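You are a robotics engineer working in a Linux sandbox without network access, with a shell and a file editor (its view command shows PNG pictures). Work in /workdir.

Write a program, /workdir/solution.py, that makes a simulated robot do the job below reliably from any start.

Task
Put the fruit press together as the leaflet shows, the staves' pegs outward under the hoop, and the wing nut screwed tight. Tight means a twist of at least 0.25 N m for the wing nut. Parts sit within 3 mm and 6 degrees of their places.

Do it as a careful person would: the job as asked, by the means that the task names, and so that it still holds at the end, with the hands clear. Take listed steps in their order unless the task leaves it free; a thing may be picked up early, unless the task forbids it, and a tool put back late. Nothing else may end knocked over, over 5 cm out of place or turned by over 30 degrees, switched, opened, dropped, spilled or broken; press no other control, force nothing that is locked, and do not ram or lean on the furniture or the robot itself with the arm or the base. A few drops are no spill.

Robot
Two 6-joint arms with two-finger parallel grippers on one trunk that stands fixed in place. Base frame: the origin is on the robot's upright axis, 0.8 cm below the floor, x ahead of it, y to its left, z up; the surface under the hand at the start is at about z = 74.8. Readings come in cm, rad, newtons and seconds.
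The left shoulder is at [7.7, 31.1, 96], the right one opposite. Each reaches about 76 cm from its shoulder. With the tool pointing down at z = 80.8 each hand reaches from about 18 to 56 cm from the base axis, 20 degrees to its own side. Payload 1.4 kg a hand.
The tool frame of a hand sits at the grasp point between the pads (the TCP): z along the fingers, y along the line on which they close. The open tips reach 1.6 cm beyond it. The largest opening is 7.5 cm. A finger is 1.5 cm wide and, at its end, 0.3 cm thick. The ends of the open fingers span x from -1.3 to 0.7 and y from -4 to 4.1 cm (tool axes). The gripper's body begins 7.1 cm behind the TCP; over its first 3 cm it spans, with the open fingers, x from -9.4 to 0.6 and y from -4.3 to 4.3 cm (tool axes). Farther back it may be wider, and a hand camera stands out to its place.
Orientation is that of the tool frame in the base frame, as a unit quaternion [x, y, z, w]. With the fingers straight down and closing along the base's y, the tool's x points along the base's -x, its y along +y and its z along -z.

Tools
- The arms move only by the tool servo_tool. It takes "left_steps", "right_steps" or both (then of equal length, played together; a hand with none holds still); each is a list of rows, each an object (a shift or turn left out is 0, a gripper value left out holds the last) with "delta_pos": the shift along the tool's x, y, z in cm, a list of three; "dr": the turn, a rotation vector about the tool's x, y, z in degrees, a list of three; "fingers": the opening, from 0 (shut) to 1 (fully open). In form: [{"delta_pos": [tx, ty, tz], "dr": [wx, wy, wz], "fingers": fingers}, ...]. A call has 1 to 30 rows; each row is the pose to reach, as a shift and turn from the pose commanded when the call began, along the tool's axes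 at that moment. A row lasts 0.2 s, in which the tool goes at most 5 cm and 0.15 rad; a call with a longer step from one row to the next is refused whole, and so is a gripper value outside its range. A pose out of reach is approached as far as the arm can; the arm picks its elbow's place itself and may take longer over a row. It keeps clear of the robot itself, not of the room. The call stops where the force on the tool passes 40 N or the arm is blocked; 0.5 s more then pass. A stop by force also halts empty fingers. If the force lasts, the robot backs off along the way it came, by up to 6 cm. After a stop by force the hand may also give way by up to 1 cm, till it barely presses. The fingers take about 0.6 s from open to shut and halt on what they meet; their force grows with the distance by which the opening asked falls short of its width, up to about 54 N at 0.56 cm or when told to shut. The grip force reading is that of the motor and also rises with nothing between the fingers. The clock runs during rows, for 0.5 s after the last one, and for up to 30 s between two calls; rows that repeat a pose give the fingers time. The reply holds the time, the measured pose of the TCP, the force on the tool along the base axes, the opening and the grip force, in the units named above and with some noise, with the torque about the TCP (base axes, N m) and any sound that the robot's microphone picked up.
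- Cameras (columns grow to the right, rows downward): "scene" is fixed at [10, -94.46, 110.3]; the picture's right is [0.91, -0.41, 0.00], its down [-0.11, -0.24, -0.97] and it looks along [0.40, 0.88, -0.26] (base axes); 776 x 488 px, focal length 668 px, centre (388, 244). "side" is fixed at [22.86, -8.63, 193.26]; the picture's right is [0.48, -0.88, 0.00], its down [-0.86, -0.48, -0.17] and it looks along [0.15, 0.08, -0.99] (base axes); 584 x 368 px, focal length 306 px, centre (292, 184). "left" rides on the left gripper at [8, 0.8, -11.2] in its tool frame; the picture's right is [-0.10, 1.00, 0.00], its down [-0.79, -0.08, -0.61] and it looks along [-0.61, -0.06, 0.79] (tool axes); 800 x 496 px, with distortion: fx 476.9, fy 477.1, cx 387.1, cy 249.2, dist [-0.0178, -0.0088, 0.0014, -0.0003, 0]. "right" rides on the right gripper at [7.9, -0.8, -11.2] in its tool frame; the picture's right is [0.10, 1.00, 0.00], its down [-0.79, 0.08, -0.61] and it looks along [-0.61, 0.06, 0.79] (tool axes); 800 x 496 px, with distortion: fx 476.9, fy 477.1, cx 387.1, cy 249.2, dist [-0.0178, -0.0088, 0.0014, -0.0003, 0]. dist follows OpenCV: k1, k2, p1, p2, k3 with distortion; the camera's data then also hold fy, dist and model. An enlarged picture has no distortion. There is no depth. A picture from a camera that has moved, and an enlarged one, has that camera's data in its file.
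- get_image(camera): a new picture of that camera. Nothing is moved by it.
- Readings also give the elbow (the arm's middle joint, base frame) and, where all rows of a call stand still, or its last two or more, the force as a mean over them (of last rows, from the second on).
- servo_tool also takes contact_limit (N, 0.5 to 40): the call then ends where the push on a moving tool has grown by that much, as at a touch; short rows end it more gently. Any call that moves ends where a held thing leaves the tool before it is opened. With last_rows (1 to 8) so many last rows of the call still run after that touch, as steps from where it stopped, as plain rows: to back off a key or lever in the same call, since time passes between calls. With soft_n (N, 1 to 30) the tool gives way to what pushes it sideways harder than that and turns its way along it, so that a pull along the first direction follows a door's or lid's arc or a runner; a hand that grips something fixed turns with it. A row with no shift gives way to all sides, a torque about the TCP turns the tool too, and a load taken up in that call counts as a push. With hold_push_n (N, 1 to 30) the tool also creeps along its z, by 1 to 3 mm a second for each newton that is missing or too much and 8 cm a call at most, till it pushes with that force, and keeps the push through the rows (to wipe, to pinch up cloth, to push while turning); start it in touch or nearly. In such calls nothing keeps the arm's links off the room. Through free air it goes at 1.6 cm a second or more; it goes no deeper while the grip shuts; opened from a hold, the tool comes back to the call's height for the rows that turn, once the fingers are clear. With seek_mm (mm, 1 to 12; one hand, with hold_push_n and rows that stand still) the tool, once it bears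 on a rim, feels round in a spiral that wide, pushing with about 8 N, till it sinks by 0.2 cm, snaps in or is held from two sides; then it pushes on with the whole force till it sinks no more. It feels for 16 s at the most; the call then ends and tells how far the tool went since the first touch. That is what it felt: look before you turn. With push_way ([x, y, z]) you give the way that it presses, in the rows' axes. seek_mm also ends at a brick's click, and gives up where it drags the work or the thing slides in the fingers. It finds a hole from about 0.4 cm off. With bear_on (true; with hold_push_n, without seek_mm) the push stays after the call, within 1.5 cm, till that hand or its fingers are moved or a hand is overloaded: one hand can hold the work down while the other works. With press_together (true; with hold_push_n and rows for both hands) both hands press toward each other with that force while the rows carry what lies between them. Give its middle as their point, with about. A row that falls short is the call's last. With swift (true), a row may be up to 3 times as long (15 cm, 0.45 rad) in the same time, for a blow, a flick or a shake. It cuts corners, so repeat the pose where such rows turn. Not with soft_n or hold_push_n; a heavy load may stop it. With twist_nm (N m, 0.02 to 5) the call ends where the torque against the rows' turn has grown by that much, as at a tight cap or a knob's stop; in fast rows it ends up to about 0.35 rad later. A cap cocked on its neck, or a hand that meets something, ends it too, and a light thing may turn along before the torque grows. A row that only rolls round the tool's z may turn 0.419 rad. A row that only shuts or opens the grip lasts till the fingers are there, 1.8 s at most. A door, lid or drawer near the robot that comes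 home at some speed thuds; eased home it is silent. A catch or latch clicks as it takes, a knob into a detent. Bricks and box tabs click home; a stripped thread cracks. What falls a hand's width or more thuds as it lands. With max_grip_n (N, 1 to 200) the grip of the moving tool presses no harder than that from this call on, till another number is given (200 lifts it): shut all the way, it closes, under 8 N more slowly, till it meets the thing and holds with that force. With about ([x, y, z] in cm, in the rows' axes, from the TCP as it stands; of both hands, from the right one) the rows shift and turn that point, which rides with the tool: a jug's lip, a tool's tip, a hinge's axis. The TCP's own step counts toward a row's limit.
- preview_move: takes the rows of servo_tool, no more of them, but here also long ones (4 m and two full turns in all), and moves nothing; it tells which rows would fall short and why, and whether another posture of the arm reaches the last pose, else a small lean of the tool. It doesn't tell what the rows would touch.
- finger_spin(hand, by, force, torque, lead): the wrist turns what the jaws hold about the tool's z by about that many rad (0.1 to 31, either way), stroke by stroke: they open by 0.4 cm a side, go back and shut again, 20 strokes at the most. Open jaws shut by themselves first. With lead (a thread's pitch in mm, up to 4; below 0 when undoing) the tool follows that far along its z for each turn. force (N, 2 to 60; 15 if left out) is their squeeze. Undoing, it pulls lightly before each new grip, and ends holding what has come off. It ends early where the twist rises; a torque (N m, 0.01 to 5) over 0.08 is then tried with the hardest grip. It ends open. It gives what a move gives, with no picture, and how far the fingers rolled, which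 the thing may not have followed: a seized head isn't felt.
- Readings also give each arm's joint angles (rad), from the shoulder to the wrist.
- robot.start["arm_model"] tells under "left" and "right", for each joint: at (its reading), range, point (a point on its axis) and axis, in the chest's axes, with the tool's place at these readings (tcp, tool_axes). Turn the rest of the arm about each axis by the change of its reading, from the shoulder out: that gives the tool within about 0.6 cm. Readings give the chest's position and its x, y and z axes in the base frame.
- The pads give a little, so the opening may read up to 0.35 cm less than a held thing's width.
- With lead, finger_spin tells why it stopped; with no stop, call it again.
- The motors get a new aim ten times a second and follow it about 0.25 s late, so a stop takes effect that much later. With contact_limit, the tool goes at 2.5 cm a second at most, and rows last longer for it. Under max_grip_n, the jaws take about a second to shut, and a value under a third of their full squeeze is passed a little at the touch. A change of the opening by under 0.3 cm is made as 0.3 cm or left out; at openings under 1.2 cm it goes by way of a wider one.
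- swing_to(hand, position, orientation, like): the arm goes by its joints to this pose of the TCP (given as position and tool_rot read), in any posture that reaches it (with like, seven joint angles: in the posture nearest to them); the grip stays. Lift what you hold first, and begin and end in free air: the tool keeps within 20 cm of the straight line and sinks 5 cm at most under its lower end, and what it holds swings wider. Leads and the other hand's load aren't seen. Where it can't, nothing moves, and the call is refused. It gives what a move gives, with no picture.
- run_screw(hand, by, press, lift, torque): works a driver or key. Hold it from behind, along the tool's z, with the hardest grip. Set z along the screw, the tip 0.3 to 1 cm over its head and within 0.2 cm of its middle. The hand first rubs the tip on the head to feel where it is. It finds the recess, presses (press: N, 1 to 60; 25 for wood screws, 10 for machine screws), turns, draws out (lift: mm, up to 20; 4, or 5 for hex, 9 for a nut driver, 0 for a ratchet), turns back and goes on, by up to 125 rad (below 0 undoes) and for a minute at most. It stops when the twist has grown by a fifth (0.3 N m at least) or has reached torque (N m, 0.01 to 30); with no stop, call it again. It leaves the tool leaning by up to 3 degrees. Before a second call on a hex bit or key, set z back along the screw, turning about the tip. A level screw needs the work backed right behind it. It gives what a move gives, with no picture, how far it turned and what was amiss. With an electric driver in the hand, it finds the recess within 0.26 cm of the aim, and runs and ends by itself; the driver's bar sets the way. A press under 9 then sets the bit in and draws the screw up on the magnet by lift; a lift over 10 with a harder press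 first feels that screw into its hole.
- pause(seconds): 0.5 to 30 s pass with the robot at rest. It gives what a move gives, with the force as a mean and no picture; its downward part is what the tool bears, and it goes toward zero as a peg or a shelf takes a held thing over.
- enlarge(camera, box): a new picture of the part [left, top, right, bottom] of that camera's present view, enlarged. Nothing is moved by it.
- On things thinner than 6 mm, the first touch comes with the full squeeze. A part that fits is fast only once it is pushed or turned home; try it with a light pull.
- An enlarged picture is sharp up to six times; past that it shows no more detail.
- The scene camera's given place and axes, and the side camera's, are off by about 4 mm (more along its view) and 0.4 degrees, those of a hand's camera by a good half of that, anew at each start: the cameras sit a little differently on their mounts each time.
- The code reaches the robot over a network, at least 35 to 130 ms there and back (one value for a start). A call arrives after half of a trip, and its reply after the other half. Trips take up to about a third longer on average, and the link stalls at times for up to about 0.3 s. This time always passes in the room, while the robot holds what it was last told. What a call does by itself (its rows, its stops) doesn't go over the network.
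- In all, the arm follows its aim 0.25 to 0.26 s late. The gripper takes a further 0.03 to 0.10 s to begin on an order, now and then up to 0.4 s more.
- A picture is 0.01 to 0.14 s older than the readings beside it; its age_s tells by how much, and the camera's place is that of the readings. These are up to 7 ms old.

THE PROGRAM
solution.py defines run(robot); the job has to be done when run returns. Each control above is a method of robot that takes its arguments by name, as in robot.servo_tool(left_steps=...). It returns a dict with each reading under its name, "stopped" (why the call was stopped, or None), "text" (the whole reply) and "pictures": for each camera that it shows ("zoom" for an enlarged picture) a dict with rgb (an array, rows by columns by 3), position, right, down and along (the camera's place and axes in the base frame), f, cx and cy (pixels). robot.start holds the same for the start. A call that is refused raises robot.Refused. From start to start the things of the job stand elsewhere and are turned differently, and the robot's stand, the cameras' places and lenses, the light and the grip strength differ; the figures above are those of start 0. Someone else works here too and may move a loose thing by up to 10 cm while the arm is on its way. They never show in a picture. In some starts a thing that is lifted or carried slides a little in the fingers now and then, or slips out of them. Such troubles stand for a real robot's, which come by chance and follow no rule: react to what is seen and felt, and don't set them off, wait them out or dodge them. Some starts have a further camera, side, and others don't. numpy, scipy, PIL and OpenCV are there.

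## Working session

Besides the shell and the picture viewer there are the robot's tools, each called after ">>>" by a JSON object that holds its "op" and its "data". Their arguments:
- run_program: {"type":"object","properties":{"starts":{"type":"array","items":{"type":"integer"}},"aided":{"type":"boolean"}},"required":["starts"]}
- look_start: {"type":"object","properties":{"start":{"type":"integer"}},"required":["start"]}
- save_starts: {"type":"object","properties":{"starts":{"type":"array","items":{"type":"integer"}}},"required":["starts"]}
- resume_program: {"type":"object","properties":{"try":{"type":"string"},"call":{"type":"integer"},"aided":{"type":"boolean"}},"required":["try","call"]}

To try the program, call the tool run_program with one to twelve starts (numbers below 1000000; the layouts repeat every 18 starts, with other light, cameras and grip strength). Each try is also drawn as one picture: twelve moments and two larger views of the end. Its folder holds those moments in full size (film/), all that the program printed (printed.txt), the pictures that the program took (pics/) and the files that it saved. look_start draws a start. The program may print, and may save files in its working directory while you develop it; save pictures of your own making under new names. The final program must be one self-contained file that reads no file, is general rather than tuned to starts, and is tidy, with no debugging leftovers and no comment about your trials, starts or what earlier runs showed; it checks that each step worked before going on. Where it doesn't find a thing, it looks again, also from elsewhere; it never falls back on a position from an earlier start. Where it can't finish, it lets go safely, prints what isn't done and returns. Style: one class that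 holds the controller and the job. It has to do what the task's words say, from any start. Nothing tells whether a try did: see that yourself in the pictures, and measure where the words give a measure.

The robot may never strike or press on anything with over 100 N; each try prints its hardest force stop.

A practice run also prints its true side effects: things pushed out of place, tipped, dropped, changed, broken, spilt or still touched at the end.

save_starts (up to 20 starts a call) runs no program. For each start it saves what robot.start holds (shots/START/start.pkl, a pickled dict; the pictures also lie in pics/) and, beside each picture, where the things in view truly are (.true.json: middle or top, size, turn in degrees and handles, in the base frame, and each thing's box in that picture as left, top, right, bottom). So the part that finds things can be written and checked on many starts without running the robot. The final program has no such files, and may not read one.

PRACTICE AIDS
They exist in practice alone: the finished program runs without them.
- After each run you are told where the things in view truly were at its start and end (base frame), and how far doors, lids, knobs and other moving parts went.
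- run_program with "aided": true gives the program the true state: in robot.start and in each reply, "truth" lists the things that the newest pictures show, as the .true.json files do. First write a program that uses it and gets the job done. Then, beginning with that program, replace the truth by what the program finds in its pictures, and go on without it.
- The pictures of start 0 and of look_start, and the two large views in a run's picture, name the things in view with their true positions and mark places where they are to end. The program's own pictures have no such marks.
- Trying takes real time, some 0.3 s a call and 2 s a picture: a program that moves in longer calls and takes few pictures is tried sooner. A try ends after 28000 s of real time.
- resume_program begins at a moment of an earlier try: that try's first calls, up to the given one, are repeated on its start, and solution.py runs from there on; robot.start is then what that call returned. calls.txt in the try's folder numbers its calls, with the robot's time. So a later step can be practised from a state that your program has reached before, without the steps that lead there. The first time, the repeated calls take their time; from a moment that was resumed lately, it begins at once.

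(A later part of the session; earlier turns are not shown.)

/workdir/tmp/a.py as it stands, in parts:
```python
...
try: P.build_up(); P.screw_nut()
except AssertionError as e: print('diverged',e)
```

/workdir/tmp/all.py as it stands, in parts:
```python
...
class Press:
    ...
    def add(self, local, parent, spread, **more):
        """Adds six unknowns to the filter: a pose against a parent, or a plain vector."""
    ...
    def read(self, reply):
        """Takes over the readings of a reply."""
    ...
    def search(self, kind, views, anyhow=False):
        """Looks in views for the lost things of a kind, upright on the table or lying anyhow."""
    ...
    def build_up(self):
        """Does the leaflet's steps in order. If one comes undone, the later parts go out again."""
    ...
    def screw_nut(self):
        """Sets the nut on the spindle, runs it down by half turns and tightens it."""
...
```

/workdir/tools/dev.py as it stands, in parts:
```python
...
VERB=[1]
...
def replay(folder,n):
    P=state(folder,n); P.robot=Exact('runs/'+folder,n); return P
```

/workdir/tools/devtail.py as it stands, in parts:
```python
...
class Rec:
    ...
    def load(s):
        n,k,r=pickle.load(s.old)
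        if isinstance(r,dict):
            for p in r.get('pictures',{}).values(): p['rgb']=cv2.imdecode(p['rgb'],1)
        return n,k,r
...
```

```bash
cd /workdir && sed -n 196,260p src/e_arm.py; cat > tmp/sup.py <<'E'
from dev import *
import re
VERB[0]=-1
for folder in sys.argv[1:]:
    log=open(f'runs/{folder}/log.txt').read()
    n=int(re.search(r'CHECKPOINT before drilled block (\d+)',log).group(1))
    P=replay(folder,n); rows=[]
    def dbg(view):
        cam=[k for k,v in P.cameras.items() if v is view.camera][0]
        for i,t in enumerate(P.things):
            if t.parent is P.pan and not t.lost and t.fit: rows.append((P.robot.n,cam,i,t.kind.name,float(t.fit.support),float(t.fit.weight)))
    P.debug=dbg
    t0=time.time()
    try: P.build_up(); P.screw_nut()
    except AssertionError as e: print('diverged',e)
    pickle.dump(rows,open(f'tmp/sup_{folder}.pkl','wb')); print(folder,len(rows),round(time.time()-t0),flush=True)
E
ls runs | tail -12; (./py tmp/sup.py 059_start259 059_start254 059_start255 059_start256 059_start257 059_start258 > tmp/sup1.txt 2>&1 &) ; (./py tmp/sup.py 059_start267 059_start260 059_start261 059_start262 059_start263 059_start271 > tmp/sup2.txt 2>&1 &); sleep 420; cat tmp/sup1.txt tmp/sup2.txt
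```

```text
        speeds = np.minimum(np.minimum(ramp / 1.5, (ramp[::-1] - 0.5) / 3), 1)
    return part_way(chain, commands, np.r_[np.cumsum(speeds) / sum(speeds), np.ones(rest)])


# ---------------------------------------------------------------- the job

TABLE_HEIGHT = 74.3
FRICTION = np.array([0.009, 0.023, 0.015, 0.020, 0.009, 0.014])
STIFFNESS = np.array([80, 80, 80, 10, 10, 10])
PLAY = np.array([1, 1.5, 2, 3, 3, 3]) * 1e-3
FOUND = 0.5
HOVER = 4.5
FIRST_SPACE = np.array([(-99, -60, 10), (45, 60, 199)])
CARRY_COST = 4
SHIFT = np.array([0.3, 0.3, 0.03, 0.005, 0.005, 0.05])
SLIDE = np.array([0.2, 0.02, 0.2, 0.003, 0.05, 0.003])
DROP = np.array([0.15, 0.15, 0.2, 0.03, 0.03, 0.03])


def seats_for(kind, frames, depth, entry=(0, 0, 0), drop=0.55):
    """Places in the pan. A part comes from entry's side, sinks by depth and may end by a drop."""
    return [SimpleNamespace(kind=kind, local=frame, depth=depth, entry=entry, drop=drop)
            for frame in frames]


def round_spindle(count, position):
    return [turn(angle) @ pose(position) for angle in circle(count)]


STAVE_SEATS = seats_for(STAVE, round_spindle(8, (0, -5.84, 8)), 1.4, (0, -2.5, 1))
HOOP_SEATS = seats_for(HOOP, [pose(10.88 * UP)], 2.9, drop=1.9)
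LEAFLET_STEPS = [
    seats_for(PLATE, round_spindle(2, PLATE_MIDDLE + FLOOR * UP), 1.4, (0, 2.5, 1)),
    seats_for(BLOCK, round_spindle(2, (1.9, 0, 6.4)), 2.2, (2, 0, 1)),
    seats_for(DRILLED, [pose(10.2 * UP)], 6.6),
    STAVE_SEATS,
    HOOP_SEATS,
    seats_for(DISC, round_spindle(12, 12.6 * UP), 3.0)]
NUT_SEATS = seats_for(NUT, round_spindle(12, 15.75 * UP), 0.75, drop=0.3)
NUT_HOME, FIRST_STROKE, NUT_TWIST = 14.7, 0.8, 0.6


def over(frame, entry=(0, 0, 0), height=HOVER):
    """A site: the way down to a pose, which may be entered from beside (in the part's axes)."""
    return np.array([raised(frame, height) @ pose(entry), raised(frame, height), frame])


def drawn_back(tools, distance):
    """Tool poses on the steepest way up that the open jaws have, past the part between them."""
    way = UP - tools[..., :3, 1] * tools[..., 2:3, 1] - 0.001 * tools[..., :3, 2]
    result = tools.copy()
    result[..., :3, 3] += distance * unit(way)
    return result


def upright(thing):
    return (thing.pose @ thing.kind.twins)[:, 2, 2].max() > 0.95


def sliding(shift):
    return np.array([pose(part * shift) for part in np.linspace(0, 1, 7)[1:]])


def end_grips(thing, toward):
    """Ways to pinch a part's top at the end that points toward the arm, unless that is a wedge."""
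059_start254
059_start255
059_start256
059_start257
059_start258
059_start259
059_start260
059_start261
059_start262
059_start263
059_start267
059_start271
059_start259 2119 67
059_start254 1507 41
059_start255 1379 32
059_start256 1301 43
059_start257 1551 43
059_start258 1487 37
059_start267 1989 51
059_start260 1621 54
059_start261 1442 55
059_start262 1530 45
059_start263 1511 63
059_start271 1529 52
```

```bash
cd /workdir && cat > tmp/sup2.py <<'E'
import pickle,glob,numpy as np,collections
for f in sorted(glob.glob('tmp/sup_0*.pkl')):
    rows=pickle.load(open(f,'rb')); out=[]
    by=collections.defaultdict(list)
    for n,cam,i,k,s,w in rows:
        if w>0.15: by[i,k].append((n,s))
    st=collections.defaultdict(list)
    for (i,k),v in by.items():
        s=np.array([x[1] for x in v]); run=0; best=0
        for x in s:
            run=run+1 if x<0.5 else 0; best=max(best,run)
        st[k].append((len(s),np.median(s),(s<0.5).mean(),best))
    print(f[8:-4],' '.join(f"{k[:5]} n{sum(x[0] for x in v)} m{min(x[1] for x in v):.2f} lo{max(x[2] for x in v):.2f} r{max(x[3] for x in v)} |" for k,v in sorted(st.items())))
rows=pickle.load(open('tmp/sup_059_start259.pkl','rb'))
print([(n,cam[:2],round(s,2),round(w,2)) for n,cam,i,k,s,w in rows if k.startswith('dri') and 590<n<800])
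E
python3 tmp/sup2.py
```

```text
059_start254 beech n166 m0.71 lo0.02 r1 | disc n65 m0.78 lo0.00 r0 | drill n104 m0.86 lo0.00 r0 | half  n38 m0.71 lo0.06 r2 | hoop n68 m0.70 lo0.00 r0 | stave n679 m0.77 lo0.01 r1 | wing  n55 m0.77 lo0.00 r0 |
059_start255 beech n168 m0.76 lo0.01 r1 | disc n62 m0.81 lo0.00 r0 | drill n99 m0.88 lo0.00 r0 | half  n62 m0.56 lo0.16 r4 | hoop n64 m0.72 lo0.00 r0 | stave n626 m0.75 lo0.03 r1 | wing  n55 m0.76 lo0.00 r0 |
059_start256 beech n108 m0.73 lo0.17 r4 | disc n58 m0.75 lo0.00 r0 | drill n89 m0.84 lo0.01 r1 | half  n16 m0.70 lo0.33 r2 | hoop n69 m0.72 lo0.00 r0 | stave n627 m0.75 lo0.00 r0 | wing  n51 m0.76 lo0.00 r0 |
059_start257 beech n146 m0.76 lo0.07 r2 | disc n71 m0.78 lo0.00 r0 | drill n111 m0.84 lo0.00 r0 | half  n33 m0.65 lo0.33 r1 | hoop n67 m0.70 lo0.00 r0 | stave n723 m0.77 lo0.02 r1 | wing  n55 m0.79 lo0.00 r0 |
059_start258 beech n131 m0.72 lo0.00 r0 | disc n55 m0.75 lo0.00 r0 | drill n88 m0.81 lo0.00 r0 | half  n33 m0.63 lo0.10 r1 | hoop n60 m0.70 lo0.00 r0 | stave n727 m0.70 lo0.03 r3 | wing  n50 m0.73 lo0.00 r0 |
059_start259 beech n181 m0.71 lo0.02 r1 | disc n65 m0.79 lo0.00 r0 | drill n161 m0.76 lo0.26 r27 | half  n35 m0.67 lo0.12 r2 | hoop n89 m0.74 lo0.00 r0 | stave n1008 m0.79 lo0.13 r5 | wing  n55 m0.78 lo0.00 r0 |
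059_start260 beech n206 m0.74 lo0.01 r1 | disc n66 m0.76 lo0.00 r0 | drill n124 m0.83 lo0.01 r1 | half  n48 m0.67 lo0.07 r1 | hoop n71 m0.69 lo0.04 r1 | stave n762 m0.78 lo0.00 r0 | wing  n59 m0.76 lo0.00 r0 |
059_start261 beech n142 m0.74 lo0.09 r2 | disc n58 m0.80 lo0.00 r0 | drill n95 m0.84 lo0.00 r0 | half  n28 m0.64 lo0.00 r0 | hoop n52 m0.74 lo0.00 r0 | stave n693 m0.80 lo0.01 r1 | wing  n51 m0.81 lo0.00 r0 |
059_start262 beech n135 m0.74 lo0.05 r2 | disc n62 m0.79 lo0.00 r0 | drill n104 m0.86 lo0.01 r1 | half  n18 m0.58 lo0.29 r2 | hoop n71 m0.79 lo0.03 r1 | stave n661 m0.80 lo0.04 r3 | wing  n55 m0.80 lo0.00 r0 |
059_start263 beech n161 m0.68 lo0.07 r1 | disc n62 m0.80 lo0.00 r0 | drill n110 m0.81 lo0.01 r1 | half  n25 m0.60 lo0.17 r2 | hoop n62 m0.69 lo0.00 r0 | stave n732 m0.76 lo0.01 r1 | wing  n55 m0.78 lo0.00 r0 |
059_start267 beech n137 m0.76 lo0.01 r1 | disc n70 m0.78 lo0.00 r0 | drill n142 m0.86 lo0.00 r0 | half  n37 m0.64 lo0.04 r1 | hoop n98 m0.71 lo0.03 r2 | stave n1012 m0.77 lo0.11 r6 | wing  n63 m0.78 lo0.00 r0 |
059_start271 beech n160 m0.76 lo0.02 r1 | disc n62 m0.79 lo0.00 r0 | drill n106 m0.83 lo0.00 r0 | half  n45 m0.63 lo0.04 r1 | hoop n59 m0.71 lo0.00 r0 | stave n725 m0.78 lo0.00 r0 | wing  n55 m0.80 lo0.00 r0 |
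[(591, 'ri', 0.86, 0.12), (591, 'le', 0.89, 0.19), (591, 'sc', 0.94, 0.19), (599, 'ri', 0.87, 0.13), (599, 'le', 0.91, 0.19), (599, 'sc', 0.93, 0.19), (603, 'ri', 0.87, 0.2), (603, 'le', 0.89, 0.19), (603, 'sc', 0.94, 0.18), (611, 'ri', 0.86, 0.19), (611, 'le', 0.9, 0.19), (611, 'sc', 0.95, 0.18), (613, 'ri', 0.84, 0.16), (615, 'ri', 0.81, 0.22), (617, 'ri', 0.89, 0.34), (618, 'sc', 0.91, 0.19), (619, 'ri', 0.89, 0.35), (619, 'ri', 0.86, 0.23), (619, 'ri', 0.84, 0.15), (619, 'sc', 0.93, 0.19), (636, 'ri', 0.25, 0.31), (636, 'ri', 0.25, 0.31), (638, 'ri', 0.27, 0.35), (640, 'ri', 0.29, 0.22), (642, 'ri', 0.34, 0.25), (643, 'sc', 0.45, 0.19), (644, 'ri', 0.28, 0.3), (644, 'ri', 0.36, 0.23), (644, 'ri', 0.31, 0.2), (644, 'sc', 0.48, 0.17), (647, 'ri', 0.28, 0.18), (651, 'ri', 0.27, 0.22), (653, 'ri', 0.28, 0.26), (657, 'ri', 0.24, 0.23), (657, 'le', 0.47, 0.15), (657, 'sc', 0.45, 0.18), (665, 'ri', 0.28, 0.24), (665, 'le', 0.48, 0.18), (665, 'sc', 0.47, 0.19), (674, 'ri', 0.26, 0.24), (674, 'le', 0.45, 0.15), (674, 'sc', 0.47, 0.19), (685, 'ri', 0.29, 0.25), (685, 'le', 0.47, 0.19), (685, 'sc', 0.5, 0.18), (687, 'ri', 0.39, 0.22), (689, 'ri', 0.34, 0.36), (691, 'ri', 0.37, 0.33), (692, 'sc', 0.54, 0.19), (693, 'si', 0.56, 0.08), (693, 'ri', 0.36, 0.22), (693, 'ri', 0.4, 0.32), (693, 'ri', 0.36, 0.35), (693, 'sc', 0.6, 0.2), (705, 'le', 0.36, 0.06), (705, 'sc', 0.46, 0.06), (715, 'ri', 0.28, 0.13), (715, 'le', 0.48, 0.19), (715, 'sc', 0.54, 0.19), (721, 'ri', 0.26, 0.12), (721, 'le', 0.48, 0.2), (721, 'sc', 0.55, 0.18), (727, 'ri', 0.26, 0.12), (727, 'le', 0.47, 0.19), (727, 'sc', 0.55, 0.18), (733, 'le', 0.51, 0.19), (733, 'sc', 0.56, 0.19), (743, 'ri', 0.32, 0.13), (743, 'le', 0.56, 0.2), (743, 'sc', 0.58, 0.18), (749, 'ri', 0.31, 0.12), (749, 'le', 0.56, 0.2), (749, 'sc',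 0.57, 0.19), (754, 'ri', 0.3, 0.12), (754, 'le', 0.57, 0.2), (754, 'sc', 0.6, 0.18), (760, 'le', 0.64, 0.19), (760, 'sc', 0.6, 0.18), (771, 'ri', 0.31, 0.12), (775, 'ri', 0.44, 0.09), (775, 'le', 0.67, 0.18), (775, 'sc', 0.67, 0.18), (786, 'le', 0.8, 0.1), (786, 'sc', 0.7, 0.08)]
```

```bash
cd /workdir && ./lg 059_start267 200 | sed -n '/before hoop/,/before disc/p' | head -90; for r in runs/059_* runs/058_*; do echo $r $(grep -c "mended hoop" $r/log.txt) $(grep "LEFT hoop" $r/log.txt | head -1 | cut -d']' -f2-); done; sed -n '/def follow/,/def set_gap/p;/def relax/,/^$/p' src/g_motion.py
```

```text
[887|555|281] CHECKPOINT before hoop 555
[887|555|281] plan hoop 17.5 [('l', [60.0, 28.0], 10, 1.4), ('l', [55.0, 13.0], 10, 1.4), ('r', [55.0, 13.0], 40, 1.4), ('r', [39.0, -4.0], 40, 1.4)]
[901|562|283]   in hand [ 0.03  0.06  0.16  0.03 -1.02  0.39]
[904|564|284]   in hand [ 0.05  0.06  0.16  0.06 -1.41  0.38]
[913|570|285] plan hoop 16.3 [('l', [55.0, 13.0], 1, 1.4), ('l', [55.0, 13.0], 0, 1.4), ('r', [55.0, 13.0], 40, 1.4), ('r', [39.0, -4.0], 40, 1.4)]
[922|576|287]   in hand [ 0.05  0.02  0.09 -0.08  0.16  0.25]
[923|578|288]   in hand [0.04 0.02 0.1  0.05 0.26 0.34]
[932|584|289] plan hoop 10.4 [('r', [55.0, 13.0], 40, 1.4), ('r', [39.0, -4.0], 40, 1.4)]
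[956|596|291]   in hand [-0.17  0.    0.07 -0.28 -0.18 -0.07]
[959|598|292]   in hand [-0.15 -0.    0.05 -0.3  -0.12 -0.02]
[964|603|295]   try 0 aim [0. 0.] hover [0.06 0.04 3.29] -> [-0.09  0.04  2.28  0.01 -0.18 -0.1 ] [-4.7, -2.4, 5.9]
[966|604|295]   down 0 [-0.49 -0.3   0.13  0.09  0.64  0.59] [0.3, -0.9, 4.3]
[966|607|298]   centre [-0.52 -0.19  0.27  0.22  0.86  0.44] [0.3, -0.9, 4.3]
[972|613|301]   centre [-0.06 -0.19  0.51  0.42  1.34  0.71] [-2.1, -1.6, 1.0]
[977|619|304]   centre [-0.01 -0.02  0.52  0.31  1.43  0.75] [-1.1, 1.2, -6.8]
[982|625|307]   LEFT hoop [-0.57 -0.11  0.11  1.04 -2.46  1.25]
[990|633|311]   centre [-0.55 -0.09  0.12  1.11 -2.53  1.58] [3.3, 3.9, 0.1]
[995|639|314]   centre [-0.32 -0.1   0.61  1.1  -1.5   1.61] [2.5, 1.5, -1.3]
[1000|645|317]   centre [-0.22 -0.11  0.9   1.07 -0.84  1.76] [-0.8, 2.2, 0.7]
[1005|651|320]   centre [ 0.   -0.06  0.92  1.07 -0.67  1.85] [0.3, 1.8, -0.9]
[1010|657|323]   refit hoop 0.53 0.73 [ 0.1  0.1 -0.1 -0.1 -0.1 -0. ]
[1010|657|326] mended hoop [-0.57 -0.11  0.11] [-0.7  -0.01  0.43 -0.3  -5.68  3.27]
[1019|664|330]   centre [-0.69  0.05  0.42 -0.5  -5.67  2.92] [-1.6, -3.0, 1.4]
[1024|670|333]   centre [-0.49  0.05  0.57 -0.35 -4.31  2.91] [-7.0, -6.2, -3.3]
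[1030|676|336]   centre [-0.33  0.04  0.65 -0.26 -3.27  2.91] [4.7, 3.9, 2.7]
[1035|682|339]   centre [-0.25  0.02  0.76 -0.16 -2.72  2.77] [0.6, 0.1, -0.6]
[1045|691|342] mended hoop [-0.7  -0.01  0.43] [-0.7  -0.16  0.36  1.04 -5.95  3.14]
[1056|700|346]   centre [-0.72 -0.19  0.36  1.24 -5.87  3.23] [0.6, 0.7, 0.0]
[1062|706|349]   centre [-0.48 -0.12  0.9   1.07 -4.37  3.21] [2.3, 3.8, -4.1]
[1066|712|352]   centre [-0.08 -0.05  1.04  1.11 -3.97  3.3 ] [3.9, 4.7, -1.7]
[1071|718|355] mended hoop [-0.7  -0.16  0.36] [-0.09 -0.53  0.64  4.33 -3.21  3.89]
[1079|726|359]   centre [-0.07 -0.57  0.64  4.79 -2.94  3.7 ] [0.3, 0.2, -0.2]
[1084|732|362]   centre [ 0.05 -0.14  0.64  4.28 -2.98  4.1 ] [-2.9, -1.0, 0.3]
[1089|738|365]   centre [ 0.02 -0.07  0.61  4.15 -2.97  4.24] [-1.9, 0.1, 1.4]
[1094|744|368] mended hoop [-0.09 -0.53  0.64] [-0.19  0.08  0.53  1.78 -4.21  5.55]
[1105|750|371]   poked [-0.03 -0.16 -0.13] [0.2, -0.7, 2.5]
[1108|751|371]   poked [-0.37 -0.32 -0.7 ] [-0.8, -0.7, 5.2]
[1114|752|371]   poked [-0.36 -0.41 -0.08] [0.0, 0.8, -2.1]
[1115|756|374] mended hoop [-0.19  0.08  0.53] [-0.14  0.07  0.14  0.52 -0.94  4.78]
[1115|756|374] CHECKPOINT before disc 756
runs/059_start254 1 LEFT hoop [-0.06 -0.05 0.18 0.51 -1.62 -0.3 ]
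runs/059_start255 0 LEFT hoop [-0.04 0.02 0.05 -0. -0.3 -0.31]
runs/059_start256 1 LEFT hoop [-0.34 -0.06 0.05 0.18 -0.2 -0.54]
runs/059_start257 1 LEFT hoop [-0.01 0.04 0.17 -0.32 -1.51 0.3 ]
runs/059_start258 1 LEFT hoop [-0.35 0.15 0.12 0.21 -0.5 -0.87]
runs/059_start259 3 LEFT hoop [-0.12 -0.05 0.55 -0.26 -4.31 0.59]
runs/059_start260 0 LEFT hoop [-0.07 0.01 0.05 0.14 -0.34 -0.09]
runs/059_start261 1 LEFT hoop [ 0.21 -0.01 0.04 -0.02 0.24 -0.54]
runs/059_start262 1 LEFT hoop [-0.43 0. 0.08 -0.01 -0.78 0.58]
runs/059_start263 0 LEFT hoop [0.14 0.03 0.06 0.1 0.14 0.44]
runs/059_start267 5 LEFT hoop [-0.57 -0.11 0.11 1.04 -2.46 1.25]
runs/059_start271 1 LEFT hoop [-0.05 0.03 0.18 0.44 -1.35 0.02]
runs/058_start246 1 LEFT hoop [-0.03 -0.02 0.14 -0.05 -1. 0.44]
runs/058_start247 1 LEFT hoop [-0.11 -0.05 0.17 0.59 -1.2 -0.28]
runs/058_start248 1 LEFT hoop [-0.1 0.01 0.17 -0.26 -1.41 0.59]
runs/058_start249 1 LEFT hoop [ 0.03 0.03 0.21 -0.66 1.58 0.13]
runs/058_start250 0 LEFT hoop [-0.02 0.02 0.04 0.16 -0.27 -0. ]
runs/058_start251 0 LEFT hoop [-0.02 -0.01 0.04 0.04 -0.28 0.19]
runs/058_start252 0 LEFT hoop [-0.02 -0.04 0.07 0.02 -0.54 0.04]
runs/058_start253 1 LEFT hoop [-0.04 0.01 0.17 0.04 -1.29 0.26]
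    def follow(self, arm, path, pace=1.0, rest=2, free=True, **options):
        """Goes through postures, with each joint's command ahead by its friction.

        The friction is learnt from where moves through free air end.
        """
        path = np.vstack([arm.joints, path])
        fine = along(path, np.linspace(0, len(path) - 1, 24 * len(path)))
        sag = self.sag(arm, fine)
        leads = [np.clip(arm.command - arm.joints - sag[0], *arm.friction)]
        for step in np.diff(fine, axis=0):
            leads.append(np.clip(leads[-1] + 15 * step, *arm.friction))
        commands = np.vstack([arm.command, fine + sag + leads])
        commands = np.clip(commands, *(arm.chain.limits + (0.005, -0.005)).T)
        done = self.play(arm, paced(arm.chain, commands, pace, rest), **options)
        if done and free and rest:
            short = np.clip(fine[-1] - arm.joints, -0.01, 0.01)
            arm.friction += 0.2 * (leads[-1] == arm.friction) * short
            arm.in_step &= np.abs(fine[-1] - arm.joints).max() < 0.04
        self.note("   follow", arm.name, ((arm.joints - fine[-1]) * 1000).round(0), (leads[-1] * 1000).round(0), (arm.pose - self.tools(arm, fine[-1]))[:3, 3].round(2), level=3)  # DEV
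        return done

    def line(self, arm, *tools):
        """The postures along straight lines from where the tool is through these poses."""
        return self.postures(arm, straight([arm.pose, *tools]))

    def get_in_step(self, arm):
        """After a stop the commanded pose isn't known; a swing in free air sets it anew."""
        if not arm.in_step:
            joints = arm.joints + self.sag(arm, arm.joints)
            self.note('swing', arm.name)  # DEV
            target = self.chest @ forward(arm.chain, joints)
            try:
                self.read(self.robot.swing_to(
                    hand=arm.name, position=target[:3, 3].tolist(),
                    orientation=Rotation.from_matrix(target[:3, :3]).as_quat().tolist(),
                    like=self.reply[arm.name + "_joint angles"]))
            except self.robot.Refused as error:
                self.note("swing refused", error)  # DEV
                return
            arm.command, arm.in_step = joints, not self.reply["stopped"]

    def route(self, arm, goal, gap):
        """A short path to a posture and a gap of the jaws that keeps well clear of all, or None."""
        def room_along(joints):
            return np.hstack([self.room(arm, half.reshape(-1, 6), jaws).reshape(len(half), -1)
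                              for half, jaws in zip(np.split(joints, 2, 1), (arm.gap, gap))])

        ends = np.array([arm.joints, goal])
        low, high = (arm.chain.limits + (0.05, -0.05)).T
        low = np.maximum(low, (-9, -9, 0.6, -9, 0, -9))
        rooms, places = room_along(ends[None])[0], forward(arm.chain, ends)
        lifts = [backward(arm.chain, np.array([raised(place, h) for h in (0, 4, 8, 13, 20)]))
                 for place in places]
        vias = np.array(list(itertools.product(*lifts)))
        shares = np.sin(np.linspace(0.1, np.pi / 2 - 0.1, 32)) ** 2
        for noise in (None, 0, 0.25, 0.2, 0.12, 0.3, 0.12, 0.06):
            if noise:
                vias = noise * self.chance.normal(size=(30, 2, 6)) * self.chance.random((30, 2, 1))
                vias += best[1:3]
                vias[0] = best[1:3]
            paths = np.array([[ends[0], *np.clip(pair, low, high), goal]
                              for pair in (vias[:1] if noise is None else vias)])
            joints = np.array([part_way(arm.chain, path, shares) for path in paths])
            room, tools = room_along(joints), forward(arm.chain, joints)
            distance, angle = apart(tools[:, :, None], places)
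            wanted = np.minimum((0.8 * rooms + 0.15 * (distance + 10 * angle)).min(2), 3)
            lack = np.maximum(wanted - room, -12 * slack(arm.chain, joints)).max(1, initial=0)
            choice = np.argmin(row_counts(tools).sum(1) + 15 * lack + 30 * lack ** 2)
            best = paths[choice]
            if lack[choice] < (0.01 if noise is None else 0.3):
                break
        self.note("   route", noise, lack[choice].round(2), room[choice].min().round(2), rooms.round(1), level=3)  # DEV
        needed = min(rooms[0], max(rooms[1], -0.5), 1.1) - 0.3
        return best[1:] if room[choice].min() > needed else None

    def travel(self, arm, goal, **options):
        """Goes to a posture through free air. Tells whether the arm has got there."""
        self.get_in_step(arm)
        path = self.route(arm, goal, options.get("gap"))
        done = path is not None and self.follow(arm, path, **options)
        return done and (arm.in_step or apart(arm.pose, self.tools(arm, goal))[0] < 2)

    def approach(self, arm, goal, **options):
        """Travels to a posture, after the other arm has got out of the way."""
        self.park(self.other(arm), self.bodies(arm, goal))
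        return self.travel(arm, goal, **options)

    def draw_near(self, arm, goal, least_gap):
        """Approaches with the jaws as far out of the camera's view as there is room."""
        def room(gap):
            return min(self.clearance(arm, goal[None], gap, self.scenery(*self.arms))[0], 0.6)

        return self.approach(arm, goal, gap=max(np.linspace(FULL_GAP, least_gap, 4), key=room))

    def set_gap(self, arm, gap, rows=3, **options):
    def relax(self, arm):
        """Takes the strain off an arm, so that it doesn't spring when it lets go."""
        self.play(arm, paced(arm.chain, np.array([arm.command, arm.joints]), 0.5, 0))
        self.loosen(arm.play, arm.play.local)
```

```bash
cd /workdir && cat > tmp/sup3.py <<'E'
import pickle,glob,numpy as np,collections
for f in sorted(glob.glob('tmp/sup_0*.pkl')):
    rows=pickle.load(open(f,'rb'))
    by=collections.defaultdict(dict); cams=collections.defaultdict(set)
    for n,cam,i,k,s,w in rows:
        by[n,i,k].setdefault(cam,(s,w)); cams[n].add(cam)
    out=[]
    for (n,i,k),v in by.items():
        a=np.array(list(v.values())); w=a[:,1].sum(); s=a[:,0]@a[:,1]/w
        if len(cams[n])>1 and w>0.25 and s<0.55: out.append(f"{n}:{k[:3]}{i} {s:.2f}/{w:.2f}")
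    print(f[8:-4],len(out),'; '.join(out[:22]))
E
python3 tmp/sup3.py
```

```text
059_start254 3 643:bee8 0.55/0.53; 809:bee10 0.54/0.27; 823:bee10 0.49/0.26
059_start255 0 
059_start256 1 662:bee8 0.52/0.54
059_start257 1 855:bee8 0.46/0.27
059_start258 3 461:bee8 0.52/0.28; 588:sta12 0.31/0.75; 588:sta18 0.49/0.60
059_start259 31 404:dri3 0.53/0.43; 404:bee8 0.48/0.41; 404:sta13 0.34/0.42; 599:sta13 0.23/0.54; 603:sta13 0.22/0.52; 611:sta13 0.25/0.54; 611:sta16 0.43/0.61; 619:sta16 0.43/0.39; 644:sta14 0.40/0.80; 644:dri3 0.36/0.48; 657:dri3 0.37/0.56; 657:sta13 0.34/0.72; 665:dri3 0.40/0.61; 665:sta13 0.34/0.48; 674:dri3 0.38/0.58; 674:sta13 0.30/0.68; 685:dri3 0.40/0.62; 685:sta13 0.27/0.56; 693:dri3 0.49/0.49; 715:dri3 0.45/0.51; 721:dri3 0.45/0.50; 727:dri3 0.45/0.50
059_start260 0 
059_start261 1 862:bee8 0.46/0.25
059_start262 7 585:bee8 0.46/0.25; 593:bee8 0.48/0.31; 599:bee8 0.50/0.32; 605:bee8 0.41/0.33; 611:bee8 0.54/0.27; 611:sta12 0.36/0.62; 611:sta13 0.40/0.97
059_start263 0 
059_start267 15 625:sta11 0.40/0.85; 625:sta14 0.49/0.96; 625:sta18 0.44/1.03; 657:hoo4 0.53/1.29; 657:sta11 0.33/0.97; 657:sta14 0.52/0.89; 657:sta18 0.44/1.00; 691:sta11 0.36/0.61; 691:sta14 0.47/0.56; 691:sta18 0.48/0.71; 718:sta17 0.44/0.62; 718:sta18 0.50/1.13; 718:sta12 0.41/0.47; 744:sta14 0.49/1.02; 748:sta14 0.48/0.78
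059_start271 0 
```

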